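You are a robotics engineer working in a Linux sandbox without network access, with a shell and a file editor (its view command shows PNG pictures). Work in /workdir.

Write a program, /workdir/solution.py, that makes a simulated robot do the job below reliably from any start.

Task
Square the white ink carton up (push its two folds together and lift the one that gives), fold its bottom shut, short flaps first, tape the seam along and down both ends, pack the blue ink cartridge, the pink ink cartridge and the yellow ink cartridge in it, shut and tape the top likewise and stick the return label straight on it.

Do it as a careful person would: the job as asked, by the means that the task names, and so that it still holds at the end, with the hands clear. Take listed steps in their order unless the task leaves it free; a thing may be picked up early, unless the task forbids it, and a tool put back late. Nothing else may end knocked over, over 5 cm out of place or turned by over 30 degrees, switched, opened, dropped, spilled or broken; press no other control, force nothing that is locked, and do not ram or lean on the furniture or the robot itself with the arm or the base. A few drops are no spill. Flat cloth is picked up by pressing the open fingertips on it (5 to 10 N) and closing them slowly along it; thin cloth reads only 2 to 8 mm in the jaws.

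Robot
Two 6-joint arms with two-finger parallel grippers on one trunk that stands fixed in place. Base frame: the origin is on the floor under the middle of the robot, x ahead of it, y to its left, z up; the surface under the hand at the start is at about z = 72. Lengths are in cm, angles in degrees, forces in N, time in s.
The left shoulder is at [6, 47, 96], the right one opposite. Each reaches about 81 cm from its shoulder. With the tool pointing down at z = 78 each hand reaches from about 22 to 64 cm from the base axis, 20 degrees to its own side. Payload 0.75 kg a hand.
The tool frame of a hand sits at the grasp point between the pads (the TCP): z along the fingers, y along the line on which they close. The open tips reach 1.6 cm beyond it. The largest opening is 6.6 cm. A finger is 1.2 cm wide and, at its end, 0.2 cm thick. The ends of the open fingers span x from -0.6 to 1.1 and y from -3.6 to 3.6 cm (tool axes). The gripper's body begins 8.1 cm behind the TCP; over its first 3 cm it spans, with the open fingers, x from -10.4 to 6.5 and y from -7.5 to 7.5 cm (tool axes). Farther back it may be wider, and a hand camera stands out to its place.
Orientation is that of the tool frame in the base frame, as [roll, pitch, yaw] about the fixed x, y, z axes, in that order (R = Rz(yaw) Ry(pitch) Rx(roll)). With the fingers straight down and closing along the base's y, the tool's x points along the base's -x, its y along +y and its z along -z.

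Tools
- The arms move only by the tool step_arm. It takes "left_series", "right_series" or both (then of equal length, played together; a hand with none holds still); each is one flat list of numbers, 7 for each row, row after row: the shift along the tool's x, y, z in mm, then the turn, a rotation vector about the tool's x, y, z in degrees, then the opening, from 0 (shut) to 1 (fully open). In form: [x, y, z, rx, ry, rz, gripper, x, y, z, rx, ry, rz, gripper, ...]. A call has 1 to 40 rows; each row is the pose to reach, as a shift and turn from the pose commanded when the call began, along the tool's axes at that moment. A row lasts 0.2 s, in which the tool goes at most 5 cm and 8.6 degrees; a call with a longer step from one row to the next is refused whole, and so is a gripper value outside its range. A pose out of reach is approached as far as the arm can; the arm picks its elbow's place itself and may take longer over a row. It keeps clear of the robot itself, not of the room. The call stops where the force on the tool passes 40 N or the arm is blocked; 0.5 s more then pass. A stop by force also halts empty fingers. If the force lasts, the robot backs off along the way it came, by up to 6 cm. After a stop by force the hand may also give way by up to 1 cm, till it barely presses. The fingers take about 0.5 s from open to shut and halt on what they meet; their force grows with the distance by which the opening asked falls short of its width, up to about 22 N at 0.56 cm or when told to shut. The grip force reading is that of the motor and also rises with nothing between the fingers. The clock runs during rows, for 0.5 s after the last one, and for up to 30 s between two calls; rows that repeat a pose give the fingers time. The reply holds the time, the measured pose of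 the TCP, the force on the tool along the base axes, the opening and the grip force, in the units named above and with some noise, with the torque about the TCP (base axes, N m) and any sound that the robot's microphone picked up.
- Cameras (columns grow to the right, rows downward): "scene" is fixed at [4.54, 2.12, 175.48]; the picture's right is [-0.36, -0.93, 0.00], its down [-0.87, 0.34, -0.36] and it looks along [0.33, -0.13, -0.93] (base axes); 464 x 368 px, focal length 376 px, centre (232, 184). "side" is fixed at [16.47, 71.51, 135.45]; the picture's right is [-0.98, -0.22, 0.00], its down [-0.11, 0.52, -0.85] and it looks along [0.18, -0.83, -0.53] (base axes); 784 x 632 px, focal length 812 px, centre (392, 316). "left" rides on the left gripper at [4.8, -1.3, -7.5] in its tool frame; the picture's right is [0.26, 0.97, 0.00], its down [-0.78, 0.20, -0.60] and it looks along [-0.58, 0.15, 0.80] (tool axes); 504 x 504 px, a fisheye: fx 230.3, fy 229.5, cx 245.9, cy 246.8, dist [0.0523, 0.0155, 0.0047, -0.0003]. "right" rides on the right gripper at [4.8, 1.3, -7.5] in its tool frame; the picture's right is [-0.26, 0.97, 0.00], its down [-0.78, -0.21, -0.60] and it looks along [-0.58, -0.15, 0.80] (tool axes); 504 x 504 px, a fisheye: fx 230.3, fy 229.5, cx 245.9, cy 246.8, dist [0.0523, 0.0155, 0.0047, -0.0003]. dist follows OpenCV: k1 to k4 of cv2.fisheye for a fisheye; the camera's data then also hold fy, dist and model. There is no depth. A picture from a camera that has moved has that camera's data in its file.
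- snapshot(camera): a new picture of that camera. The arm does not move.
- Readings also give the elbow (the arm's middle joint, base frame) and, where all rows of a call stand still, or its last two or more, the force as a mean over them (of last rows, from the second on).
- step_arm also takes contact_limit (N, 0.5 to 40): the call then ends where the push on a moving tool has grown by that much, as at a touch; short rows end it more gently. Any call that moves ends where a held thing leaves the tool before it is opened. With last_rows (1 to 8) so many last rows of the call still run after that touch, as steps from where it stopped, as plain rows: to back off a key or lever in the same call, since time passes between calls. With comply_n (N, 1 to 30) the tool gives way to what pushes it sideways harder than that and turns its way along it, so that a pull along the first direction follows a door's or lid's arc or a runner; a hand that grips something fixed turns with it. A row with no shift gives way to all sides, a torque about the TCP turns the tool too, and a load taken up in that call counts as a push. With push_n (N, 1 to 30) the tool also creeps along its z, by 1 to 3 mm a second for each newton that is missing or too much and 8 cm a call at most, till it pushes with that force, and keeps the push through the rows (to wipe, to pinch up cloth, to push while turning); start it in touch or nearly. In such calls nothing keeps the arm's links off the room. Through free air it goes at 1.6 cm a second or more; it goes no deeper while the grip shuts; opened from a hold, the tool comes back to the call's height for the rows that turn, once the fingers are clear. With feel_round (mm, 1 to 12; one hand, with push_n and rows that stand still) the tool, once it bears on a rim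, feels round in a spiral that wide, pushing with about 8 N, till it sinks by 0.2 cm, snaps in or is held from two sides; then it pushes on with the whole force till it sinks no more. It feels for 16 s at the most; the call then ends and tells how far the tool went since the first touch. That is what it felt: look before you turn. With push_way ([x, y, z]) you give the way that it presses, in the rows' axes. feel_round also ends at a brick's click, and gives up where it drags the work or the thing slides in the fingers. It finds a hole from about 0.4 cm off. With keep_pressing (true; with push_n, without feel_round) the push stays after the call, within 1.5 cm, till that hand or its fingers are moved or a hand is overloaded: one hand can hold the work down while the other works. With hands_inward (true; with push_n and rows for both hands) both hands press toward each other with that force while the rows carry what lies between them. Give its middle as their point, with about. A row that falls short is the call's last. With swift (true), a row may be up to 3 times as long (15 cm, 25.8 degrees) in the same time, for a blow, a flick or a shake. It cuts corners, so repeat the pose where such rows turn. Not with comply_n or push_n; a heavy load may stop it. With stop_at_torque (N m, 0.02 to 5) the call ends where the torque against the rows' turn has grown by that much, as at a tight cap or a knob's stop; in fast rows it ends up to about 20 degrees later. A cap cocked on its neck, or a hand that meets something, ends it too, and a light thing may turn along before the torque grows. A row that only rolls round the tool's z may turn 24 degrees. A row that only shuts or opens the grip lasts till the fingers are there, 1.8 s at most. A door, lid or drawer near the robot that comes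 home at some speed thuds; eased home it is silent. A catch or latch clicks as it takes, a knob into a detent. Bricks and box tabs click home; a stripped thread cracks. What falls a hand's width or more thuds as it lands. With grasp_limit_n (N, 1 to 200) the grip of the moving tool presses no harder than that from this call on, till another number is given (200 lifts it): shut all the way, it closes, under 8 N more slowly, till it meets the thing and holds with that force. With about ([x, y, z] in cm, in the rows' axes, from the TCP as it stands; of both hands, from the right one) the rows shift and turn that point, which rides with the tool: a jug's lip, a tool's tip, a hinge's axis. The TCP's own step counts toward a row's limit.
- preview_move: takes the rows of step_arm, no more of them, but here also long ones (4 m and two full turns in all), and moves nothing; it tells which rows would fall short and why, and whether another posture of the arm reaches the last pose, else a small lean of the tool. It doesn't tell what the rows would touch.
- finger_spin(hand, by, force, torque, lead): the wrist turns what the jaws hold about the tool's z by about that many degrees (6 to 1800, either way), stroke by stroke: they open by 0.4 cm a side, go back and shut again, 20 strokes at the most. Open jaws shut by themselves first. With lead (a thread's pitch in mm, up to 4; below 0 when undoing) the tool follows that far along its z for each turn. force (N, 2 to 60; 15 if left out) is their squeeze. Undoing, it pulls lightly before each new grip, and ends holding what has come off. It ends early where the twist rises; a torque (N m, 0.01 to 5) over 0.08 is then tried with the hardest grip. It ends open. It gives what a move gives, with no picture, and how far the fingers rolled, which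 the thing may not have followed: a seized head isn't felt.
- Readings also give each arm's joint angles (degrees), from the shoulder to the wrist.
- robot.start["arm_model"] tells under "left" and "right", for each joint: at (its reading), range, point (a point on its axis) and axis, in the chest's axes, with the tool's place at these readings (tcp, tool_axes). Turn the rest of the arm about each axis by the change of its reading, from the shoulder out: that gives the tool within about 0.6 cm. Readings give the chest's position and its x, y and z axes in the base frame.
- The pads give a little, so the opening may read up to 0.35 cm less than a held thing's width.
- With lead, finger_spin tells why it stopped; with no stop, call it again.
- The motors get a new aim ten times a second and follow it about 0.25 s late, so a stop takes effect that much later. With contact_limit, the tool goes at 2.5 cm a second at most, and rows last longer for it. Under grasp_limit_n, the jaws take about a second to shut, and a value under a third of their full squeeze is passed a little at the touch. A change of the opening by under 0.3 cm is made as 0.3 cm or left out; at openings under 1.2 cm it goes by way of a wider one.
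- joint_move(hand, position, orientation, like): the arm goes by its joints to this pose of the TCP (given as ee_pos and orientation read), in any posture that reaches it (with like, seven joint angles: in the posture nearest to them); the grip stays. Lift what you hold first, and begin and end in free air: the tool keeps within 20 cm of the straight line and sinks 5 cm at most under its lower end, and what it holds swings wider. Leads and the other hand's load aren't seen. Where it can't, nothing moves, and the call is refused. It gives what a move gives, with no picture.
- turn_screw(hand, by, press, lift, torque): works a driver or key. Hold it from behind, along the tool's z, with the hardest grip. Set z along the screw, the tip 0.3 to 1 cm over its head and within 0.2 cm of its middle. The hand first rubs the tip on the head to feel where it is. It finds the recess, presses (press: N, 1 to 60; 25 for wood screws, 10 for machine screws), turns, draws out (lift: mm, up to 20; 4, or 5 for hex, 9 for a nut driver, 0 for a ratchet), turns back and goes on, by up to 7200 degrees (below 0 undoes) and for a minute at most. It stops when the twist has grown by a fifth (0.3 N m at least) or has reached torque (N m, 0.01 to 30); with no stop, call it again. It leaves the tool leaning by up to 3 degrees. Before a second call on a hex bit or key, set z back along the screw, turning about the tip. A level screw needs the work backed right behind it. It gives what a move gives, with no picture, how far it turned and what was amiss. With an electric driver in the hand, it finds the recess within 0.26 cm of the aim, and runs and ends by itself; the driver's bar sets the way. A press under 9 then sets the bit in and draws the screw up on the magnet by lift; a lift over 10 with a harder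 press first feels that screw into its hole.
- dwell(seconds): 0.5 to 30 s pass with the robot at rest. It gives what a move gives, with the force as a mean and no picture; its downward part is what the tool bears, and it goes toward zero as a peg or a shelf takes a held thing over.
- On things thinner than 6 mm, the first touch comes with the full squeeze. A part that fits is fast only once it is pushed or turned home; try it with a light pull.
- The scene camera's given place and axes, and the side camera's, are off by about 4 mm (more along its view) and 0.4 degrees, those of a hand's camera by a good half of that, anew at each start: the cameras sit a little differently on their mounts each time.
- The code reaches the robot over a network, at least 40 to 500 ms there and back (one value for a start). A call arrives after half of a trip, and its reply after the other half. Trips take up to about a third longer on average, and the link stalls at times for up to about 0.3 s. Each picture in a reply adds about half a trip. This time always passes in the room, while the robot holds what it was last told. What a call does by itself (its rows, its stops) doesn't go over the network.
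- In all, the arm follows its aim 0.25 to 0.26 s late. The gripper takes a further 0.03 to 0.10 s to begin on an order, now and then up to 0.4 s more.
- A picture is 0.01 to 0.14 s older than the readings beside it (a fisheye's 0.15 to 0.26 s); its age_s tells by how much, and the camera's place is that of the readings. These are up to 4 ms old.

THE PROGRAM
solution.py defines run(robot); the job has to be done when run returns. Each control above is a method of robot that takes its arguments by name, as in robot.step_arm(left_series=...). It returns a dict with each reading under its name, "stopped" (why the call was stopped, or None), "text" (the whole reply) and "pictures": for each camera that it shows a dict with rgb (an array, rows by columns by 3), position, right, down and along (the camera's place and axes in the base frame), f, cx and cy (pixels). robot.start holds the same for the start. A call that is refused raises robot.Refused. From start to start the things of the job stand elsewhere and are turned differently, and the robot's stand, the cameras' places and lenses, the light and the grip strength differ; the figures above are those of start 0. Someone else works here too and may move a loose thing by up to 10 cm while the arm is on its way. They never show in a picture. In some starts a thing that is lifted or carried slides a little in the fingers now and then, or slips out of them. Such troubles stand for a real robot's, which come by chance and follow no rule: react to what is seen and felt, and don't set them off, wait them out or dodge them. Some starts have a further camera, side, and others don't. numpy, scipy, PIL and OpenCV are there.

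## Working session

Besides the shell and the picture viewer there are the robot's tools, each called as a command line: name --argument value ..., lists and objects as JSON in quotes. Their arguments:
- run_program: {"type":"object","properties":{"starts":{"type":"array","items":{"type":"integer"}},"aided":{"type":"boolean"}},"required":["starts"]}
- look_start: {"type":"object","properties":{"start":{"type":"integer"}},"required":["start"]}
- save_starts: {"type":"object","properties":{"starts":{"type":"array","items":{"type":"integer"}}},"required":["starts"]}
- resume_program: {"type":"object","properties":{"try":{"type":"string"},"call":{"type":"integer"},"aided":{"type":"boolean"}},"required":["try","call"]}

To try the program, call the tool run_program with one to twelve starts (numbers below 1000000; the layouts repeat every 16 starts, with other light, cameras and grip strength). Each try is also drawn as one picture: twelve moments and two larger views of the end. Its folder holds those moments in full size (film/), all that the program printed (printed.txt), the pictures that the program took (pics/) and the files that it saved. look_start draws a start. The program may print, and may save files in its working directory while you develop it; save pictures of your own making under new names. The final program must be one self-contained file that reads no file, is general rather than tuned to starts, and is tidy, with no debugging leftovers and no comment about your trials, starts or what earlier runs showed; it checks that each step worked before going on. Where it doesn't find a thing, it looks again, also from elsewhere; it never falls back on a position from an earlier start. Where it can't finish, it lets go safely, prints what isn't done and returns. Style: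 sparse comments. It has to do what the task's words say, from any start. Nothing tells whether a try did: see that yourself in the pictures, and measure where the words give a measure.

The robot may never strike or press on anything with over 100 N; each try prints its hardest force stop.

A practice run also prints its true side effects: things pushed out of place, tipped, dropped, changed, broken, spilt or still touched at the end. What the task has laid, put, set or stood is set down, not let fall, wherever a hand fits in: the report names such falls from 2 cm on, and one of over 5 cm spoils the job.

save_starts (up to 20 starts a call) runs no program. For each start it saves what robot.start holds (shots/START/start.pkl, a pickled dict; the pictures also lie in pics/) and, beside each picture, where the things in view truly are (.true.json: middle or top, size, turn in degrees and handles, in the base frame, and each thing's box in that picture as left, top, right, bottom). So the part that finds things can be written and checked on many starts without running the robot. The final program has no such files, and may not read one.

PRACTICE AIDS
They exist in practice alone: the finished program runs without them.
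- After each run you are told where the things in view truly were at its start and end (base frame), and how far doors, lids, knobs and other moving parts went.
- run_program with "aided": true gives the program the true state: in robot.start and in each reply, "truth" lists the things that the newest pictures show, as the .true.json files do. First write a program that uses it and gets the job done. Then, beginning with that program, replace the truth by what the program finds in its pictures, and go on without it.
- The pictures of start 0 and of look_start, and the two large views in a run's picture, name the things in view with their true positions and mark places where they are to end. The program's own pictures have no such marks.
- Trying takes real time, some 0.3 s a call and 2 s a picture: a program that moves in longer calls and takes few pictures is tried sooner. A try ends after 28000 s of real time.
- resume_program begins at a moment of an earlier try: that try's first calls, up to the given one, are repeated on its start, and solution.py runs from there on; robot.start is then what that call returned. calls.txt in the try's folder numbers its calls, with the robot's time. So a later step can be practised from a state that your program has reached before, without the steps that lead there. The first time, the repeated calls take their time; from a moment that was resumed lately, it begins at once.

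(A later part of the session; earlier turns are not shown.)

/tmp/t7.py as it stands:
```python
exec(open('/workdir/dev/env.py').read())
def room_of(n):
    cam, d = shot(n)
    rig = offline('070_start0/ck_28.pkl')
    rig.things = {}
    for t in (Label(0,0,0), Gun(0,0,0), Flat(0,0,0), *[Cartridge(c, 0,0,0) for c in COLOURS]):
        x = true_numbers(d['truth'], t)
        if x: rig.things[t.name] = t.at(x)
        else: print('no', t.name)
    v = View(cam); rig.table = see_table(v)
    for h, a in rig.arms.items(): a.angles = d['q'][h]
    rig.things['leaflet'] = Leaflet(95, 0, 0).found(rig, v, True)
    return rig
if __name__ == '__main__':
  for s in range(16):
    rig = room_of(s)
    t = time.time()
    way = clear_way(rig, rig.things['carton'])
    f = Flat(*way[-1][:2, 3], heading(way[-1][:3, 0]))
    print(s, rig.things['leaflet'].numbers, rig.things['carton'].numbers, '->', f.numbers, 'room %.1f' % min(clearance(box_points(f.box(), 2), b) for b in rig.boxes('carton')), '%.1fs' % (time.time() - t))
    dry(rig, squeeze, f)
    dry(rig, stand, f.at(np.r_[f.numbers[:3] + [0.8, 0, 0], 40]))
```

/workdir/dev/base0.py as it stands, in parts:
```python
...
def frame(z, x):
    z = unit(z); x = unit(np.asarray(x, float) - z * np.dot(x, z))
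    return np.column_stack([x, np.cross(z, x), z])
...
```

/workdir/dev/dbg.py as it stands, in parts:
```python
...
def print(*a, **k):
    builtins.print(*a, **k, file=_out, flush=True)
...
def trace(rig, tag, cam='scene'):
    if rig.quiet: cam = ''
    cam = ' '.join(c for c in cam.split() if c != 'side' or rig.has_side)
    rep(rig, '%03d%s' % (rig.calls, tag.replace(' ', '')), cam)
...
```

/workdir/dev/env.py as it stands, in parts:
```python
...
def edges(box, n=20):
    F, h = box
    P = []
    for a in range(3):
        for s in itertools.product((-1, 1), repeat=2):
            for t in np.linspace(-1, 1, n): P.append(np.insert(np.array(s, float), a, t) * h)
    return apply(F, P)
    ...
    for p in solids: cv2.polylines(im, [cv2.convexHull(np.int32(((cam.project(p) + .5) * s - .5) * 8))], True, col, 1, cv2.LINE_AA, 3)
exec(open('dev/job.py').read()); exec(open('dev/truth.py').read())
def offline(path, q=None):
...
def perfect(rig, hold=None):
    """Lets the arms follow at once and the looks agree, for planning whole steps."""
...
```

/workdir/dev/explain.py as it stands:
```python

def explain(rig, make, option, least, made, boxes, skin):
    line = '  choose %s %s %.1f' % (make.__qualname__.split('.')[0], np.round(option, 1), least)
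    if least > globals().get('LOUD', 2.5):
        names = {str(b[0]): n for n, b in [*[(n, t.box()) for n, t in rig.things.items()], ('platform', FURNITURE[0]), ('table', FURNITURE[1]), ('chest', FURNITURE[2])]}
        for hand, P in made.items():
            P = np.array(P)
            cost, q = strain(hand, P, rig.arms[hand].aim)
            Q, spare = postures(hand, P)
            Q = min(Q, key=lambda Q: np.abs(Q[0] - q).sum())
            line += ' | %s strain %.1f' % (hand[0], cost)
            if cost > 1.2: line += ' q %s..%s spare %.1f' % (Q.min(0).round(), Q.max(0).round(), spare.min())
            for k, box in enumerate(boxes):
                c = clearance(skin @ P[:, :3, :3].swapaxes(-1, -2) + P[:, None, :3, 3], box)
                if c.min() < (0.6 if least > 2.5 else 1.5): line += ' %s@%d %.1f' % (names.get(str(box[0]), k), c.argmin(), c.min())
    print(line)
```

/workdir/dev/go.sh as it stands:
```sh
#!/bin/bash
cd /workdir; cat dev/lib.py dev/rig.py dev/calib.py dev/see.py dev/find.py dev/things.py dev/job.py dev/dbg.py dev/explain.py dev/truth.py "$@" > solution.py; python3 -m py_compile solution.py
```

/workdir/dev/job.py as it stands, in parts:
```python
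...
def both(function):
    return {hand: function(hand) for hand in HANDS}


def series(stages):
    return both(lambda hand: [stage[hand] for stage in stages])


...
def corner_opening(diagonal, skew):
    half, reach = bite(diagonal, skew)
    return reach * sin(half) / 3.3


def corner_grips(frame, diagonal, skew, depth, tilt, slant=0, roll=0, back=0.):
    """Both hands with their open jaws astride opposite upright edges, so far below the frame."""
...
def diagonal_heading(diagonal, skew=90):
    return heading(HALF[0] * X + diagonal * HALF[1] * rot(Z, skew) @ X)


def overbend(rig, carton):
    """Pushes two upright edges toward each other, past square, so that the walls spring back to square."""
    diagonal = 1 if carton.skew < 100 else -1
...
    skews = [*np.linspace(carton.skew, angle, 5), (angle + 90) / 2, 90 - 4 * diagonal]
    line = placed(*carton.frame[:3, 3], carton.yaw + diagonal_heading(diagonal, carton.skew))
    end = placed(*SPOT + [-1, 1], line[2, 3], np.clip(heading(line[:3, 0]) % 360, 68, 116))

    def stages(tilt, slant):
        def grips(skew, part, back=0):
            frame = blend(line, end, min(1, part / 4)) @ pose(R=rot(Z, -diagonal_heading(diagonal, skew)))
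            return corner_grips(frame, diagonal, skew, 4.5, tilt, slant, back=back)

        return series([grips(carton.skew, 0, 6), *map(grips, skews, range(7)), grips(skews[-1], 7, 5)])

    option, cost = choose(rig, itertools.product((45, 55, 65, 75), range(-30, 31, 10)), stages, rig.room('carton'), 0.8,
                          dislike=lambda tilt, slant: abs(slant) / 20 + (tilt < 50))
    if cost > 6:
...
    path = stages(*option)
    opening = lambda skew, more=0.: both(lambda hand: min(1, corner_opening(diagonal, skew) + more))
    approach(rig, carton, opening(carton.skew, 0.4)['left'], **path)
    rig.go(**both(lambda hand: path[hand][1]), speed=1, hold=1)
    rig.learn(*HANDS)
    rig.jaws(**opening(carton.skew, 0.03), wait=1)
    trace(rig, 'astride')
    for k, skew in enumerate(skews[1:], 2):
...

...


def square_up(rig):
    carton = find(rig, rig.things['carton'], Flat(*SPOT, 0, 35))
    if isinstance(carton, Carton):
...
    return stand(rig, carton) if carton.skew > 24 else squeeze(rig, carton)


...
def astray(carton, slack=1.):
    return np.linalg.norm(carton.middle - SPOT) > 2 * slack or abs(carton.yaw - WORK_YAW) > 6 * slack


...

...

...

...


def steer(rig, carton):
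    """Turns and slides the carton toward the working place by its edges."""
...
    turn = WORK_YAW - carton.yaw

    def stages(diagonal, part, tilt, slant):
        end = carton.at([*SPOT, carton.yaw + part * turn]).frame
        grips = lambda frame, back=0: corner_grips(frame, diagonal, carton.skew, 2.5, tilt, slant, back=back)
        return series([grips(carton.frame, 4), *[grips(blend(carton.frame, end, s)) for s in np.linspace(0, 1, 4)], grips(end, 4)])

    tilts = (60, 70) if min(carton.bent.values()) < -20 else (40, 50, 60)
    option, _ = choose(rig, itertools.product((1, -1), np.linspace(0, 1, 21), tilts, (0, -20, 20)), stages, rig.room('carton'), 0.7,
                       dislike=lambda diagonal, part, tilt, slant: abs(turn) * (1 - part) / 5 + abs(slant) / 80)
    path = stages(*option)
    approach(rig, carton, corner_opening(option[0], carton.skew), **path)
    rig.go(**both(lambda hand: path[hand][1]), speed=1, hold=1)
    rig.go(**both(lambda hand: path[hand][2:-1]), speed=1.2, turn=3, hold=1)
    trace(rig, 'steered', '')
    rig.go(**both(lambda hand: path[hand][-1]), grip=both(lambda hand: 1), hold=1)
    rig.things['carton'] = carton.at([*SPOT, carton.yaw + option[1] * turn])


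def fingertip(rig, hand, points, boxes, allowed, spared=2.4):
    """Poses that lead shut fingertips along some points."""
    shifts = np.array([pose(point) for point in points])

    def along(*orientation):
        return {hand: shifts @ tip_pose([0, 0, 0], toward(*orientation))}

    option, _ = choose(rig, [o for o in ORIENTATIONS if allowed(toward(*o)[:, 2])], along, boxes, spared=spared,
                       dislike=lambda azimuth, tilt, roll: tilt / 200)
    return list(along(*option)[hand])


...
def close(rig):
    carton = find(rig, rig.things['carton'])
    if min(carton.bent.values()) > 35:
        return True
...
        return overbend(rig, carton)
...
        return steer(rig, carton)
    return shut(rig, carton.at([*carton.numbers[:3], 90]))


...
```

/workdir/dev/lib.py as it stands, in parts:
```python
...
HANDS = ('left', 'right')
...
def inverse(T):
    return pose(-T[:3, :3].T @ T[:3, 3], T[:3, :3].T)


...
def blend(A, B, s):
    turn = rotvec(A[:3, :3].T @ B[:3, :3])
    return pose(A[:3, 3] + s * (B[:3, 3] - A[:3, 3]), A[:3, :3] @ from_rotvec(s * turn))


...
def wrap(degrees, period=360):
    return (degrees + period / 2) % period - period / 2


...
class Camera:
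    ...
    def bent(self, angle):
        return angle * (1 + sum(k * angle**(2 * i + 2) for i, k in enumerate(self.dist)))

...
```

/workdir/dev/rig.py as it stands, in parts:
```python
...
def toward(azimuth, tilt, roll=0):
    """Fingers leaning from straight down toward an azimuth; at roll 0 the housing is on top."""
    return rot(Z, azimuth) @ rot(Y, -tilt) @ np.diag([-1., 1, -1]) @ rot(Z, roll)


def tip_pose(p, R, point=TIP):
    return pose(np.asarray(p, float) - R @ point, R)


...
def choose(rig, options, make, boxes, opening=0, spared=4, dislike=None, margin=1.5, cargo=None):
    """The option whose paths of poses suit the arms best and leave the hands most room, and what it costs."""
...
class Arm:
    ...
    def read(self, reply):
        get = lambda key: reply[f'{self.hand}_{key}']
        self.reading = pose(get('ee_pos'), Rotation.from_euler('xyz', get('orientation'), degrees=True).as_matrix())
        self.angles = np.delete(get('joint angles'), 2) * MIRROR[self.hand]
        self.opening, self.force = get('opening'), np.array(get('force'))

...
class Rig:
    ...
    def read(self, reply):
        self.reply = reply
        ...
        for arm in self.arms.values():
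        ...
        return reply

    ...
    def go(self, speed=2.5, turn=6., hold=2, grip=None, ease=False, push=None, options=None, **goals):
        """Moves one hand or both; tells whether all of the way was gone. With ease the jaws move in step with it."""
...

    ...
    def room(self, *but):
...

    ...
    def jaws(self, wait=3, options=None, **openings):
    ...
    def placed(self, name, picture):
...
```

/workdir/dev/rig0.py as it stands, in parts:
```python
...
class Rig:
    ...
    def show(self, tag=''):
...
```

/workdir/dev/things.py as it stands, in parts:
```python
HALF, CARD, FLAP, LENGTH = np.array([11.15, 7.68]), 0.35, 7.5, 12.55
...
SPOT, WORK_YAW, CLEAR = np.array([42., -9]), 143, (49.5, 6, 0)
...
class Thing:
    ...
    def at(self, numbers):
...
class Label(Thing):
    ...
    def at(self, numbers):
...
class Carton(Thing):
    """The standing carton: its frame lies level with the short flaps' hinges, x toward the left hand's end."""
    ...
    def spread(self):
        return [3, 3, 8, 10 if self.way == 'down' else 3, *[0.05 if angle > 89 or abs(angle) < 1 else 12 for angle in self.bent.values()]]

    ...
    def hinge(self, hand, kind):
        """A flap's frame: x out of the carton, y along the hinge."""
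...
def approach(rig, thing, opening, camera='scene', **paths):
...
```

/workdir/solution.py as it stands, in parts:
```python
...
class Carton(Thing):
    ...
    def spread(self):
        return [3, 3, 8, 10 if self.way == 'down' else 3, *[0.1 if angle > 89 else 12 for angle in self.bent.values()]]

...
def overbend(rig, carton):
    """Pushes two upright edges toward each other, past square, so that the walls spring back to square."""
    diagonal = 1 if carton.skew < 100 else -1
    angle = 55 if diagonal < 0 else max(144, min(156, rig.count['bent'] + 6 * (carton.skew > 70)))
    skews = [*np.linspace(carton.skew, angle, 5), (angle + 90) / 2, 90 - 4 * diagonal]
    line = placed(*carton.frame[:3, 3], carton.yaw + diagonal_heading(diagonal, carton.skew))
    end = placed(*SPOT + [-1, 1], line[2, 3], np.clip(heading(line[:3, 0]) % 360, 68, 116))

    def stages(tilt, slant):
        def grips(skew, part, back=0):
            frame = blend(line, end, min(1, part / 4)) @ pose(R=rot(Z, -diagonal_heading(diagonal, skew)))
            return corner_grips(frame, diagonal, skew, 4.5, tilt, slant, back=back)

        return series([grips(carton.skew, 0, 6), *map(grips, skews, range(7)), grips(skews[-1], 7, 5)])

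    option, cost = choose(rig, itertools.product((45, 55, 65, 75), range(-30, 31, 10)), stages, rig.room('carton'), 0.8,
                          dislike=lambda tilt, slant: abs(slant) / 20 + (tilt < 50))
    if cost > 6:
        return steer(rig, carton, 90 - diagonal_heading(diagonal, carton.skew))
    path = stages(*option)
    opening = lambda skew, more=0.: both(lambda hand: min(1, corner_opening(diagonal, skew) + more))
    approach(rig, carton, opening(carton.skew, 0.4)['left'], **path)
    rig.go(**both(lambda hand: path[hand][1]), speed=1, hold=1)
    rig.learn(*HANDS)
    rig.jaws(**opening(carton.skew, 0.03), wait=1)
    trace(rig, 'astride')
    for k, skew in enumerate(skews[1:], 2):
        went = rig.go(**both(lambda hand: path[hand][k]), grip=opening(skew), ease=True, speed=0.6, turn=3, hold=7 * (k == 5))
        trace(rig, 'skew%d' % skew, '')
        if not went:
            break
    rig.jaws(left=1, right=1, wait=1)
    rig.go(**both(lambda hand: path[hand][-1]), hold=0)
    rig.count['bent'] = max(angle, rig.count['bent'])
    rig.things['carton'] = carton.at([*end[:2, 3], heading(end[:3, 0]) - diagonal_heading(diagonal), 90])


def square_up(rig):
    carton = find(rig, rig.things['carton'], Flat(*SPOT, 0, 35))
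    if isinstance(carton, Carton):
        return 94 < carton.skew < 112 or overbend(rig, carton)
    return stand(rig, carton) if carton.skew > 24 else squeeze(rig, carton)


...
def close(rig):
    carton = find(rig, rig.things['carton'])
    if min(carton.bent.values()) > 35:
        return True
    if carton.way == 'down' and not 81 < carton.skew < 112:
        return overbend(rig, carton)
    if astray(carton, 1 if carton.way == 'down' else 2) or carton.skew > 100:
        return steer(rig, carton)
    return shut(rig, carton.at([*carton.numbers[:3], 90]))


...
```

```bash
cd /workdir; cat > dev/show.sh <<'EOF'
# show.sh run-dir from-pattern [to-pattern]: compact out.txt
sed -n "/$2/,/${3:-zzzz}/p" /workdir/runs/$1/out.txt | grep -vE "^survey|^ \[|^\{|^confirm|^ck round" | sed -E 's/ \| off .*//; s/,nan//g' | cut -c1-${W:-180}
EOF
for s in 0 9; do echo "=== $s"; bash dev/show.sh 076_start$s "choose overbend"; done
```

```text
=== 0
  choose overbend [ 65 -10] 1.4
085astride l 35.9,8.8,84.9 lag -0.0,0.0,-0.0 F 1,1,-2 | r 47.3,-22.3,84.9 lag -0.0,-0.0,-0.0 F -2,-1,0 |  C=[35.4, -2.1, 84.6]/-90/90 bb=-1 LW=52
087skew74 l 37.1,6.0,85.0 lag -0.2,-0.1,-0.1 F -4,7,2 | r 46.1,-20.5,85.0 lag -0.3,0.4,-0.1 F 1,-3,-0 |  C=[34.7, -3.7, 84.6]/-97/90 bb=-1 ft=1 LW=69
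088skew97 l 38.2,3.8,84.9 lag -0.1,-0.5,-0.0 F -2,5,2 | r 44.6,-18.6,85.0 lag -0.2,0.5,-0.1 F -3,-3,-0 |  C=[33.9, -5.5, 84.7]/-105/90 bb=-1 LW=92
089skew120 l 39.3,1.5,84.8 lag -0.2,-0.4,0.1 F -2,5,-1 | r 43.2,-16.7,85.0 lag -0.1,0.2,-0.1 F -0,-3,0 |  C=[33.6, -7.5, 84.6]/-115/90 bb=-1 LW=116
090skew144 l 40.1,-0.7,84.8 lag 0.1,-0.1,0.1 F -0,0,-1 | r 42.1,-15.4,84.9 lag -0.3,0.2,-0.0 F 6,-0,-1 |  C=[33.7, -6.1, 84.6]/-144/90 bb=-1 LW=130
091skew117 l 38.6,0.9,84.9 lag 0.2,0.2,0.0 F 1,-2,-1 | r 43.2,-17.2,84.8 lag 0.0,0.1,0.1 F -1,-1,-1 |  C=[38.7, -0.2, 84.6]/-144/90 bb=-1 LW=91
092skew86 l 37.2,3.7,84.7 lag 0.1,0.0,0.2 F 2,-1,-2 | r 44.6,-19.7,84.7 lag 0.2,-0.1,0.2 F -1,0,-2 |  C=[38.7, -0.2, 84.6]/-144/90 bb=-1 LW=91
find q0.85 carton 44.3,-5.4,37.4,100.8,-1,-2,-28,-3 err 1.1,1.0,1.4,10.8,-28
ck after 1 98 t 235 real 386
#### 2 fold its bottom shut
find q0.90 carton 44.3,-5.6,35.9,100.5,-1,-1,-29,-3 err 1.1,0.9,-0.1,10.5,-29
  choose steer [ 1.   0.4 60.   0. ] 14.3 | l strain 0.7 | r strain 1.8 q [  12.   21.   41.   51.   52. -136.]..[  21.   62.  122.   88.  109. -119.] spare 2.1
106steered l 36.6,0.5,86.9 lag 0.0,-0.1,0.0 F 0,2,0 | r 47.3,-18.5,86.9 lag 0.0,0.2,-0.0 F 4,-0,0 |  C=[33.8, -9.2, 84.6]/-100/90 bb=-1 LW=102
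find q0.92 carton 41.5,-9.0,83.4,91.4,7,1,1,-0 err -0.0,0.0,0.4,-0.1,1
  choose steer [-1.   0.8 50.  20. ] 12.5 | l strain 9.8 q [-46.  19.  18. -96.  19.  89.]..[-28.  71. 117. -50.  93. 115.] spare 0.1 | r strain 0.6
  !! limits left [-28.26 -30.    18.02 -50.01  85.     0.  ] [ 12.    70.64 112.     0.    92.89  90.67]
  !! limits left [-32.06  69.77  16.7  -50.52  89.5   88.79] [-28.47  70.79  19.54 -49.99  93.32  90.56]
117steered l 38.6,3.2,86.2 lag 0.2,-0.5,0.7 F 2,-2,-3 | r 45.2,-20.9,86.9 lag -0.0,0.2,0.0 F 1,0,-1 |  C=[36.4, -10.7, 84.6]/-65/90 bb=-1 LW=78
find q0.88 carton 43.9,-8.9,115.0,76.6,0,1,1,-0 err 0.5,-1.6,-0.0,-13.4,1,-0
  choose overbend [ 45 -30] 22.3 | l strain 1.9 q [ -62.   16.  102.  -76.    4. -142.]..[-39.  28. 124. 138.  31. 109.] spare 17.9 | r strain 14.8 q [  10.   27.   11.   43.   57.
  choose steer [-1.   0.4 50.  20. ] 8.5 | l strain 1.3 q [-35.  36.  40. -61.  51.  95.]..[-29.  60.  85. -51.  83. 103.] spare 1.9 | r strain 0.3
126steered l 47.1,1.0,87.1 lag 0.0,-0.2,-0.2 F -8,4,1 | r 36.9,-18.9,86.9 lag 0.0,0.1,-0.0 F 2,-1,-1 |  C=[36.1, -9.6, 84.6]/-67/90 bb=-1 LW=71
find q0.88 carton 43.7,-9.0,113.5,70.0,0,1,0,-0 err 0.6,-2.4,0.5,-20.0,0
  choose overbend [ 45 -30] 12.1 | l strain 1.8 q [ -59.   15.  101.   18.  -31. -108.]..[-39.  28. 126. 119.  -2. -17.] spare 17.7 | r strain 4.4 q [   9.   27.   31.   43.   57. 
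  choose steer [-1.   0.4 50.  20. ] 8.5 | l strain 1.2 q [-35.  40.  42. -58.  56.  95.]..[-30.  59.  78. -51.  83. 102.] spare 2.1 | r strain 0.4
133steered l 46.4,0.6,86.6 lag 0.0,-0.1,0.3 F 8,-4,-0 | r 37.8,-18.6,87.0 lag -0.2,0.1,-0.1 F 3,1,0 |  C=[35.9, -9.2, 84.6]/-67/90 bb=-1 LW=68
find q0.89 carton 43.6,-9.2,112.8,66.2,-1,1,1,-1 err -0.0,-0.2,-0.2,-2.0,1
  choose overbend [ 55 -30] 8.1 | l strain 0.8 | r strain 2.7 q [   6.   31.   36.   51.   62. -129.]..[  18.   65.  104.   67.   99. -111.] spare 1.5 leaflet@2 -0.1
  choose steer [-1.   0.4 50.  20. ] 8.5 | l strain 1.4 q [-35.  42.  37. -57.  59.  95.]..[-30.  61.  75. -50.  86. 101.] spare 1.5 | r strain 0.5
140steered l 46.3,0.4,87.0 lag 0.1,-0.2,-0.1 F 0,0,-1 | r 37.9,-18.2,86.8 lag -0.2,0.0,0.1 F 1,-0,-1 |  C=[35.6, -8.8, 84.6]/-68/90 bb=-1 LW=66
find q0.88 carton 43.4,-9.2,112.8,65.0,1,1,2,-0 err 0.1,-0.1,0.8,-1.0,2
  choose overbend [ 55 -30] 7.4 | l strain 0.8 | r strain 1.9 q [   6.   31.   40.   51.   62. -129.]..[  18.   63.  104.   67.   98. -112.] spare 1.9 leaflet@1 -0.1
  choose steer [-1.   0.3 60.  20. ] 8.6 | l strain 1.2 q [-33.  44.  47. -70.  61. 103.]..[-28.  59.  77. -61.  83. 112.] spare 2.9 | r strain 0.4
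149steered l 46.0,0.2,87.2 lag -0.2,0.0,-0.3 F 6,-3,1 | r 38.5,-18.2,86.8 lag -0.3,0.0,0.1 F 2,-0,0 |  C=[35.8, -8.9, 84.6]/-66/90 bb=-1 LW=65
FAILED it does not work out
=== 9
  choose overbend [ 65 -10] 1.4
085astride l 36.0,9.1,85.1 lag 0.1,0.0,0.0 F -1,1,-1 | r 47.1,-21.9,84.5 lag 0.0,-0.0,-0.0 F 1,1,0 |  C=[36.1, -1.8, 84.7]/-90/90 bb=-1 LW=50
087skew74 l 37.2,6.5,84.9 lag -0.2,-0.2,-0.0 F -1,3,0 | r 46.0,-20.3,84.7 lag -0.2,0.4,0.2 F 0,-3,1 |  C=[35.4, -3.2, 84.7]/-97/90 bb=-1 LW=67
088skew97 l 38.6,4.3,84.7 lag -0.4,-0.7,0.2 F -5,14,2 | r 45.1,-19.3,84.8 lag -0.7,1.4,0.1 F -1,-12,-1 |  C=[35.5, -4.4, 84.6]/-101/90 bb=-1 bt=1 LW=75
  !! 89 ['stopped in row 3 (right hand): the held thing left the tool; the commanded pose is now the measured one']
090skew120 l 39.5,1.4,85.4 lag -0.3,-0.2,-0.5 F -1,5,-1 | r 43.3,-16.8,85.3 lag -0.2,0.4,-0.4 F -6,-4,-0 |  C=[34.2, -7.5, 84.6]/-116/90 bb=-1 bt=1 LW=115
091skew144 l 40.3,-1.0,85.9 lag -0.1,0.2,-1.0 F -1,0,-1 | r 42.2,-15.6,85.4 lag -0.4,0.4,-0.5 F -3,-4,0 |  C=[34.3, -6.1, 84.6]/-148/90 bb=-1 bt=1 ft=-1 LW=131
092skew117 l 39.1,0.8,85.8 lag -0.2,0.3,-0.9 F 1,-3,-1 | r 43.1,-17.1,84.9 lag 0.0,-0.0,-0.0 F 5,1,-2 |  C=[37.8, -1.4, 84.6]/-147/90 bb=-1 bt=1 ft=-1 LW=92
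093skew86 l 37.6,3.5,85.8 lag -0.3,0.2,-0.9 F 2,-1,-2 | r 44.7,-19.7,85.0 lag 0.0,-0.1,-0.1 F 5,1,-1 |  C=[37.8, -1.4, 84.6]/-147/90 bb=-1 bt=1 ft=-1 LW=92
find q0.90 carton 41.8,-7.5,31.8,93.2,3,0,-3,0 err -0.2,0.3,-1.2,3.2,-3,1
  choose overbend [55  0] 0.9
105astride l 46.6,2.9,85.0 lag -0.1,-0.0,-0.0 F -4,2,-1 | r 37.0,-18.1,84.8 lag -0.0,0.0,-0.0 F -2,0,0 |  C=[37.9, -1.3, 84.6]/-148/90 bb=-1 bt=1 LW=92
107skew107 l 46.1,1.8,84.7 lag -0.3,-0.2,0.2 F 3,-0,-1 | r 37.4,-17.0,84.9 lag -0.0,0.2,-0.0 F -4,-3,-0 |  C=[37.0, -2.1, 84.6]/-152/90 bb=-1 ft=-1 LW=105
108skew121 l 45.4,0.4,84.5 lag -0.4,-0.3,0.4 F 6,-2,-1 | r 37.8,-15.7,85.1 lag 0.0,0.1,-0.2 F -5,-2,0 |  C=[36.1, -3.0, 84.6]/-157/90 bb=-1 ft=-1 LW=119
109skew135 l 44.5,-1.3,84.6 lag -0.3,-0.1,0.3 F 5,-1,-1 | r 38.3,-14.5,84.9 lag -0.1,0.1,-0.0 F -4,-3,-0 |  C=[35.9, -3.2, 84.6]/-169/90 bb=-1 ft=-1 LW=131
110skew150 l 44.5,-1.3,83.6 lag -1.2,-1.5,1.3 F -1,14,-2 | r 40.0,-14.4,84.8 lag -1.2,1.2,0.1 F 5,-14,0 |  C=[36.0, -3.5, 84.6]/-171/88 bb=-1 bt=1 ft=-1 LW=135
111skew120 l 44.7,0.1,85.0 lag -0.0,-0.1,-0.1 F -6,4,0 | r 37.5,-16.1,84.6 lag -0.2,0.0,0.3 F 4,1,-2 |  C=[36.5, -2.3, 84.7]/-169/90 bb=-1 bt=1 LW=121
112skew86 l 45.9,3.4,84.9 lag 0.0,-0.1,0.0 F -1,1,0 | r 36.3,-19.3,84.7 lag -0.2,0.0,0.2 F 2,1,-3 |  C=[37.6, -1.5, 84.6]/-157/90 bb=-1 bt=1 LW=99
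find q0.91 carton 41.1,-7.8,23.1,98.9,4,9,-3,-1 err 0.5,0.8,0.1,8.9,-3,0
ck after 1 118 t 277 real 465
#### 2 fold its bottom shut
find q0.91 carton 41.1,-7.8,23.1,98.9,4,9,-3,-1 err 0.5,0.8,0.1,8.9,-3,0
  choose steer [ 1.   0.6 40.   0. ] 13.3 | l strain 1.1 | r strain 1.4 q [  17.    2.   41.   34.   26. -120.]..[ 34.  57. 135.  68. 103. -96.] spare 2.0
124steered l 35.6,0.2,87.0 lag 0.1,-0.1,-0.1 F -2,3,-0 | r 48.2,-18.2,86.9 lag 0.1,0.1,0.0 F -3,-1,-0 |  C=[34.6, -9.9, 84.6]/-93/90 bb=-1 bt=1 LW=99
find q0.93 carton 41.5,-9.0,86.5,99.1,3,-1,1,0 err -0.7,-0.0,-0.5,-0.0,1
  choose steer [-1.  1. 40. 20.] 2.7 | l strain 2.0 q [-53.  16.  43. -47.  12.  29.]..[-30.  55. 114. -23.  78.  92.] spare 2.3 | r strain 0.5
131steered l 37.1,2.4,86.7 lag -0.1,-0.2,0.2 F 4,-5,-1 | r 47.0,-20.2,86.9 lag 0.0,-0.0,-0.0 F -3,-2,0 |  C=[37.3, -14.7, 84.6]/-35/90 bb=-1 LW=82
find q0.90 carton 42.0,-8.9,144.8,80.9,-1,2,1,-3 err 0.3,-0.5,-0.2,-9.1,-3
  choose overbend [ 45 -30] 78.0 | l strain 1.8 q [ -85.   20.   84.  -76.    4. -101.]..[-39.  37. 116.  68.  46. 109.] spare 11.9 chest@0 -4.1 | r strain 54.7 q [  10.   27.   11
  choose steer [-1.   0.6 60.  20. ] 9.3 | l strain 1.5 q [-51.  20.  48.  31. -82. -78.]..[-27.  59. 124. 119. -22. -21.] spare 3.0 | r strain 0.7
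141steered l 47.1,1.2,87.0 lag 0.1,-0.1,-0.1 F -7,4,1 | r 37.0,-19.1,86.7 lag -0.2,0.0,0.2 F 2,0,-4 |  C=[36.0, -12.6, 84.6]/-43/90 bb=-1 bt=1 LW=70
find q0.91 carton 42.3,-9.0,137.2,68.9,2,1,2,-3 err 1.0,-2.1,0.2,-21.1,2,-3
  choose overbend [ 45 -30] 63.1 | l strain 1.8 q [ -82.   20.   99.  -76.    4. -104.]..[-39.  29. 116.  73.  31. 109.] spare 17.0 chest@0 -3.7 | r strain 41.4 q [  10.   27.   11
  choose steer [-1.   0.6 50.  20. ] 8.6 | l strain 1.2 q [-45.  23.  42. -83.  26.  96.]..[-30.  58. 110. -51.  82. 107.] spare 2.2 | r strain 0.4
150steered l 46.4,0.6,87.2 lag -0.1,-0.1,-0.3 F -8,6,-0 | r 37.7,-18.6,86.6 lag -0.1,0.1,0.3 F 2,-0,-2 |  C=[35.0, -9.7, 84.6]/-61/90 bb=-1 LW=65
find q0.91 carton 42.1,-9.1,119.1,65.1,1,0,12,-2 err 0.4,-3.1,0.1,-24.9,12
  choose overbend [ 55 -30] 20.4 | l strain 0.9 chest@0 -0.2 | r strain 14.7 q [   6.   31.   11.   52.   62. -130.]..[  17.   77.  104.   67.  110. -103.] spare -0.6
  choose steer [-1.   0.4 60.  20. ] 8.5 | l strain 1.3 q [-35.  37.  43. -77.  52. 102.]..[-28.  61.  91. -60.  85. 118.] spare 2.3 | r strain 0.4
159steered l 46.0,0.2,86.9 lag -0.0,-0.1,0.0 F 6,-3,0 | r 38.2,-18.4,86.5 lag -0.2,0.2,0.4 F 1,0,-1 |  C=[34.9, -9.6, 84.6]/-63/90 bb=-1 LW=66
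find q0.91 carton 42.0,-9.2,117.0,66.1,2,1,11,-2 err -0.6,0.0,-0.0,0.1,11
  choose overbend [ 55 -30] 10.8 | l strain 0.9 chest@0 0.4 | r strain 7.3 q [   6.   31.   28.   51.   62. -130.]..[  17.   69.  104.   67.  104. -109.] spare 0.6
  choose steer [-1.   0.4 50.  20. ] 8.5 | l strain 1.4 q [-37.  36.  37. -61.  52.  95.]..[-30.  61.  86. -50.  85. 104.] spare 1.6 | r strain 0.5
168steered l 46.4,0.5,86.7 lag -0.1,-0.3,0.2 F -1,1,-1 | r 37.8,-18.2,86.7 lag -0.1,0.0,0.2 F 2,1,-1 |  C=[34.8, -9.0, 84.6]/-65/90 bb=-1 bt=1 LW=66
FAILED it does not work out
```

```bash
cd /workdir; python3 - <<'EOF'
p='dev/job.py'; s=open(p).read()
s=s.replace("angle = 55 if diagonal < 0 else max(144, min(156, rig.count['bent'] + 6 * (carton.skew > 70)))","angle = 55 if diagonal < 0 else 138 + 4 * (carton.skew > 70)")
s=s.replace("    rig.count['bent'] = max(angle, rig.count['bent'])\n","")
s=s.replace("return 94 < carton.skew < 112 or overbend(rig, carton)","return squared(carton) or overbend(rig, carton)")
s=s.replace("def square_up(rig):","def squared(carton):\n    return 83 < carton.skew < 102\n\n\ndef square_up(rig):")
s=s.replace("        return steer(rig, carton, 90 - diagonal_heading(diagonal, carton.skew))","        return carry(rig, carton, 95 - diagonal_heading(diagonal, carton.skew))")
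a=s.index("def steer("); b=s.index("def fingertip(")
s=s[:a]+'''def carry(rig, carton, yaw=WORK_YAW):
    """Lifts the open carton by a long flap and sets it down at the working place; sliding would skew it."""

    def plan(hand):
        def stages(side, along, lean, roll, turn):
            pinch = inverse(carton.frame) @ carton.hinge(HANDS[side], 'long') @ tip_pose([0, along, FLAP - 3], toward(90, lean, roll))
            tool = lambda s, z: placed(*carton.middle + s * (SPOT - carton.middle), carton.frame[2, 3] + z, carton.yaw + s * turn) @ pinch
            return {hand: [tool(0, 6), tool(0, 0), *[tool(s, 2) for s in np.linspace(0, 1, 6)], tool(1, 0), tool(1, 5)]}

        turns = wrap(yaw - carton.yaw, 180) * np.array([1, 0.5])
        option, cost = choose(rig, itertools.product((0, 1), (0, -3, 3), range(-24, 25, 8), (0, 180), [*turns, turns[0] - 180 * np.sign(turns[0])]), stages,
                              rig.room('carton'), 0.7, dislike=lambda side, along, lean, roll, turn: abs(along) / 10 + abs(lean) / 80 + 2 * (turn == turns[1]))
        return cost, hand, stages(*option)[hand], option[-1]

    _, hand, path, turn = min(map(plan, HANDS))
    approach(rig, carton, 0.7, **{hand: path})
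    rig.go(**{hand: path[1]}, speed=1.2, hold=1)
    rig.jaws(**{hand: 0})
    rig.go(**{hand: path[2:-2]}, speed=1.2, turn=4, hold=1)
    trace(rig, 'carried', '')
    rig.go(**{hand: path[-2]}, speed=0.5, hold=1)
    rig.jaws(**{hand: 0.4})
    rig.go(**{hand: path[-1]}, hold=0)
    rig.things['carton'] = carton.at([*SPOT, carton.yaw + turn])


def steer(rig, carton):
    """Turns and slides the carton toward the working place by its edges."""
    if max(map(abs, carton.bent.values())) < 15:
        return carry(rig, carton)
    turn = WORK_YAW - carton.yaw

    def stages(diagonal, part, tilt, slant):
        end = carton.at([*SPOT, carton.yaw + part * turn]).frame
        grips = lambda frame, back=0: corner_grips(frame, diagonal, carton.skew, 2.5, tilt, slant, back=back)
        return series([grips(carton.frame, 4), *[grips(blend(carton.frame, end, s)) for s in np.linspace(0, 1, 4)], grips(end, 4)])

    tilts = (60, 70) if min(carton.bent.values()) < -20 else (40, 50, 60)
    option, _ = choose(rig, itertools.product((1, -1), np.linspace(0, 1, 21), tilts, (0, -20, 20)), stages, rig.room('carton'), 0.7,
                       dislike=lambda diagonal, part, tilt, slant: abs(turn) * (1 - part) / 5 + abs(slant) / 80)
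    path = stages(*option)
    approach(rig, carton, corner_opening(option[0], carton.skew), **path)
    rig.go(**both(lambda hand: path[hand][1]), speed=1, hold=1)
    rig.go(**both(lambda hand: path[hand][2:-1]), speed=1.2, turn=3, hold=1)
    trace(rig, 'steered', '')
    rig.go(**both(lambda hand: path[hand][-1]), grip=both(lambda hand: 1), hold=1)
    rig.things['carton'] = carton.at([*SPOT, carton.yaw + option[1] * turn])


'''+s[b:]
s=s.replace('''    if carton.way == 'down' and not 81 < carton.skew < 112:
        return overbend(rig, carton)
    if astray(carton, 1 if carton.way == 'down' else 2) or carton.skew > 100:
''','''    if carton.way == 'down' and not squared(carton):
        return overbend(rig, carton)
    if astray(carton, 1 if carton.way == 'down' else 2):
''')
open(p,'w').write(s)
p='dev/things.py'; s=open(p).read()
s=s.replace("0.1 if angle > 89 else 12 for angle","0.05 if angle > 89 or abs(angle) < 1 else 12 for angle")
open(p,'w').write(s)
EOF
cat > /tmp/t8.py <<'EOF'
exec(open('/tmp/t7.py').read().split("if __name__")[0])
rig = room_of(4)
for x, y, yaw in ((41,-8,70),(41,-8,81),(44,-5,35),(51,-8,81),(41,2,81),(41,-18,81),(32,-8,81),(50,0,143),(52,-12,143),(33,-9,143)):
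    print(x, y, yaw); perfect(rig)
    rig.things['carton'] = c = Carton('down', x, y, yaw)
    carry(rig, c)
EOF
python3 /tmp/t8.py
```

```text
41 -8 70
  choose carry [ 0.  -3.  24.   0.  36.5] 3.2 | l strain 0.6
  choose carry [  0.   0.  -8. 180.  73.] 0.3
41 -8 81
  choose carry [ 0. -3. 24.  0. 31.] 3.3 | l strain 0.7
  choose carry [  0.   0.   0. 180.  62.] 0.2
44 -5 35
  choose carry [  0.   0. -24.   0. -72.] 12.0 | l strain 11.7 q [-63.  40.  11.   7.  69.  87.]..[-53.  60.  48.  26. 114. 164.] spare -1.4
  choose carry [  1.   0.  16.   0. -72.] 0.4
51 -8 81
  choose carry [ 0. -3. 24.  0. 31.] 15.7 | l strain 13.1 q [-63.  41.  11. -19.  65.   5.]..[-47.  61.  50.  -2.  97.  49.] spare -2.1
  choose carry [  0.   0. -16. 180.  62.] 0.5
41 2 81
  choose carry [ 0. -3. 24.  0. 31.] 3.2 | l strain 0.6
  choose carry [  0.   0. -24. 180.  62.] 0.5
41 -18 81
  choose carry [ 0. -3. 24.  0. 62.] 20.2 | l strain 19.6 q [-68.  57.  11. -15.  85. -30.]..[-61.  62.  11.  12.  93.  36.] spare -4.1
  choose carry [  0.   0.   0. 180.  62.] 0.2
32 -8 81
  choose carry [ 0. -3. 24.  0. 31.] 3.2 | l strain 0.6
  choose carry [  0.   0.   0. 180.  62.] 0.2
50 0 143
  choose carry [  0.   3. -24. 180.   0.] 3.0 | l strain 0.4
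  choose carry [  1.   0.  24. 180.   0.] 11.4 | r strain 9.1 q [ 55.  18.  11. -26.  77. -98.]..[ 57.  56.  87. -24. 112. -79.] spare -0.6
52 -12 143
  choose carry [  0.   3. -24.   0.   0.] 27.3 | l strain 24.7 q [-54.  37.  11.   4.  62. 161.]..[-48.  63.  58.   8.  88. 170.] spare -5.2
  choose carry [1. 0. 0. 0. 0.] 2.4
33 -9 143
  choose carry [  0.   3. -24. 180.   0.] 3.1 | l strain 0.5
  choose carry [  1.   0.   0. 180.   0.] 2.2
```

```bash
cd /workdir; wc -l dev/*.py | tail -70; cat dev/go.sh; cat dev/e50.py; cat dev/dbg.py
```

```text
     5 dev/e11.py
    20 dev/e12.py
    24 dev/e13.py
    22 dev/e14.py
    23 dev/e15.py
    30 dev/e16.py
     8 dev/e17.py
    25 dev/e18.py
    63 dev/e19.py
    21 dev/e2.py
    27 dev/e20.py
    21 dev/e21.py
    24 dev/e22.py
    25 dev/e23.py
    23 dev/e24.py
    42 dev/e25.py
    46 dev/e26.py
    34 dev/e27.py
    41 dev/e28.py
    23 dev/e29.py
    21 dev/e3.py
    22 dev/e30.py
    39 dev/e31.py
    67 dev/e32.py
    66 dev/e33.py
    35 dev/e34.py
    32 dev/e35.py
    48 dev/e36.py
    16 dev/e37.py
    15 dev/e38.py
    14 dev/e39.py
    12 dev/e3b.py
    13 dev/e4.py
     9 dev/e40.py
    14 dev/e41.py
    17 dev/e42.py
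    44 dev/e43.py
    51 dev/e44.py
     2 dev/e45.py
     3 dev/e46.py
    17 dev/e47.py
     5 dev/e48.py
     8 dev/e49.py
    18 dev/e5.py
     5 dev/e50.py
    16 dev/e6.py
    17 dev/e7.py
    32 dev/e8.py
    16 dev/e9.py
    87 dev/env.py
    16 dev/explain.py
   123 dev/find.py
    88 dev/find0.py
     7 dev/ik.py
   700 dev/job.py
   644 dev/job_073.py
   611 dev/job_mid.py
   372 dev/job_old.py
   169 dev/lib.py
    21 dev/ov.py
   357 dev/rig.py
   159 dev/rig0.py
   292 dev/rig1.py
   336 dev/rig_073.py
    94 dev/see.py
    15 dev/sheet.py
   252 dev/things.py
    30 dev/truth.py
    19 dev/view.py
  6152 total
#!/bin/bash
cd /workdir; cat dev/lib.py dev/rig.py dev/calib.py dev/see.py dev/find.py dev/things.py dev/job.py dev/dbg.py dev/explain.py dev/truth.py "$@" > solution.py; python3 -m py_compile solution.py
def run(robot):
    STEPS[1] = (*STEPS[1][:2], 8)
    STEPS[2] = (*STEPS[2][:2], 6)
    STEPS[3] = (*STEPS[3][:2], 2)
    run_steps(Rig(robot), 0, 3)


import pickle, builtins, os, time
T0 = time.time()
np.set_printoptions(precision=2, suppress=True, linewidth=200)
_out = open('out.txt', 'w')
def print(*a, **k):
    builtins.print(*a, **k, file=_out, flush=True)
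_Rig = Rig
class Rig(_Rig):
    calls = -1
    ignore = ()
    has_side = False
    quiet = False
    last_truth = {}
    def read(self, r):
        self.calls += 1
        with open('replies.txt', 'a') as f: f.write('#%d\n' % self.calls + r['text'] + '\n\n')
        extra = [l[:170] for l in r['text'].split('\n') if l and not re.match(r'(left|right)_|chest|stops so far|time_s|(left|right) joints allow|picture|heard: (rip|snap)', l)]
        if extra and self.calls: print('  !!', self.calls, extra)
        return super().read(r)
    def plan(self, goals, speed, turn):
        rows = super().plan(goals, speed, turn)
        for h in goals:
            Q = np.array([r[h] for r in rows])
            if overrun(Q).any(): print('  !! limits', h, Q.min(0), Q.max(0))
            P = np.array([apply(chain(h, q)[0], hull(self.arms[h].grip)) for q in Q])
            boxes = {'platform': (pose([-10, 0, 80]), np.array([25, 70, 3.5]))}
            c = clearance(P, boxes['platform'])
            if c.min() < 0.3: print('  !! near platform', h, '%.1f' % c.min())
        return rows
    def snap(self, cam, tag):
        r = self.robot.snapshot(camera=cam)
        p = r['pictures'][cam]
        self.calls += 1
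        self.last_truth = r
        pickle.dump(dict(cam=self.placed(cam, p).__dict__, pic=p, at={h: a.at for h, a in self.arms.items()}, q={h: a.q for h, a in self.arms.items()}, truth=r.get('truth')), open(f'{tag}_{cam}.pkl', 'wb'))
        cv2.imwrite(f'{tag}_{cam}.png', p['rgb'][..., ::-1])
        return r
    def picture(self, cam):
        return self.placed(cam, self.snap(cam, 'p%03d' % (self.calls + 1))['pictures'][cam])
    def save(self, tag):
        more = {k: v for k, v in self.__dict__.items() if k not in ('robot', 'arms', 'left', 'right', 'reply', 'last_truth', 'things', 'home', 'doubted')}
        pack = lambda t: t and (type(t).__name__, {k: v for k, v in t.__dict__.items() if k != 'view'})
        pickle.dump(dict(arms={h: dict(a.__dict__) for h, a in self.arms.items()}, more=more, things={n: pack(t) for n, t in self.things.items()},
                         home=pack(self.home), doubted=pack(self.doubted)), open(f'ck_{self.calls}.pkl', 'wb'))
        print('ck', tag, self.calls, 't', round(self.reply['time_s']), 'real', round(time.time() - T0))
    def load(self, path):
        d = pickle.load(open('/workdir/runs/' + path, 'rb'))
        for h, a in self.arms.items():
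            for k in set(d['arms'][h]) - {'reading', 'angles', 'opening', 'force'}: setattr(a, k, d['arms'][h][k])
        self.__dict__.update(d['more'])
        def unpack(p):
            if p:
                t = object.__new__(globals()[p[0]]); t.__dict__.update(p[1]); return t
        self.things = {n: unpack(p) for n, p in d['things'].items()}
        self.home, self.doubted = unpack(d['home']), unpack(d['doubted'])
        return self
SHORT = {'left wall': 'LW', 'right wall': 'RW', 'back wall': 'BW', 'left bottom flap': 'lb', 'right bottom flap': 'rb', 'front bottom flap': 'fb', 'back bottom flap': 'bb', 'left top flap': 'lt', 'right top flap': 'rt', 'front top flap': 'ft', 'back top flap': 'bt'}
def state(r):
    s = ''
    for t in sorted(r.get('truth') or [], key=lambda t: t['name']):
        n = t['name'].replace('white ink carton', '').strip()
        if n in SHORT and round(t['now']) and n not in ('back wall', 'right wall'): s += ' %s=%d' % (SHORT[n], round(t['now']))
        elif n == '': s += ' C=%s/%d/%d' % (t['centre'], t['yaw'], t['tilt'])
    return s
def rep(rig, tag, cam=None, hands=HANDS, frame=np.eye(4)):
    r = rig.reply
    for c in (cam or '').split(): r = rig.snap(c, tag)
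    f = lambda v, n=1: ','.join('%.*f' % (n, x) for x in v)
    print(tag, *['%s %s lag %s F %s |' % (h[0], f(apply(inverse(frame), rig.arms[h].tip)), f(rig.arms[h].lag @ frame[:3, :3]), f(rig.arms[h].force, 0)) for h in hands], state(r))
def thing(r, name):
    for t in r['truth']:
        if t['name'] == name: return t
def gun_in_tool(rig, r):
    t = thing(r, 'blue tape gun')
    c, h = apply(inverse(rig.right.at), [t['centre'], t['handles'][0]])
    side = np.sign(c[1] - h[1])
    d = c - h
    u = unit([d[0], 0, d[2]])
    v = side * Y
    R = np.column_stack([u, v, np.cross(u, v)])
    a = math.degrees(math.atan2(d @ v, d @ u) - math.atan2(1.75, 9.35))
    R = R @ rot(Z, a)
    return pose(c - R @ [-13.75, 5.1, 0], R)
def trace(rig, tag, cam='scene'):
    if rig.quiet: cam = ''
    cam = ' '.join(c for c in cam.split() if c != 'side' or rig.has_side)
    rep(rig, '%03d%s' % (rig.calls, tag.replace(' ', '')), cam)
def report(rig, what, thing, guess, how):
    if thing is None: return print('  !!', what, guess.name, 'not seen %.2f' % rig.fitted)
    print(what, 'q%.2f' % thing.quality, compare(rig.last_truth.get('truth'), thing), '| off', ','.join('%.1f' % v for v in thing.numbers[:3] - guess.numbers[:3]), how or '')
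def run_steps(rig, first=0, last=99):
    if not first: rig.has_side = 'side' in rig.robot.start['pictures']
    for k, (name, step, rounds) in enumerate(STEPS):
        if first <= k <= last:
            print('####', k, name)
            rig.step = k
            try: persist(rig, step, rounds)
            except Failed as why: return print('FAILED', why)
            rig.save('after %d' % k)
def seam_report(seam, goal, push, gun):
    rig = seam.rig
    r = rig.last_truth
    angles = lambda G: '%3.0f %4.1f' % (math.degrees(math.atan2(-G[0, 0], -G[2, 0])), math.degrees(math.asin(G[1, 0])))
    f = lambda v: ','.join('%.1f' % x for x in v)
    line = '  %s p%s seen %s %s' % (f(goal), list(map(int, push)), f(gun[:3, 3]), angles(gun))
    if r.get('truth') and thing(r, 'blue tape gun'):
        G = inverse(seam.frame) @ rig.right.at @ gun_in_tool(rig, r) @ pose([.4, .05, 0])
        line += ' true %s %s' % (f(G[:3, 3]), angles(G))
    print(line, 'lead', f(seam.lead), 'dr %.0f' % rig.fitted[2], ''.join(rig.sounds).replace(',', '').split())
```

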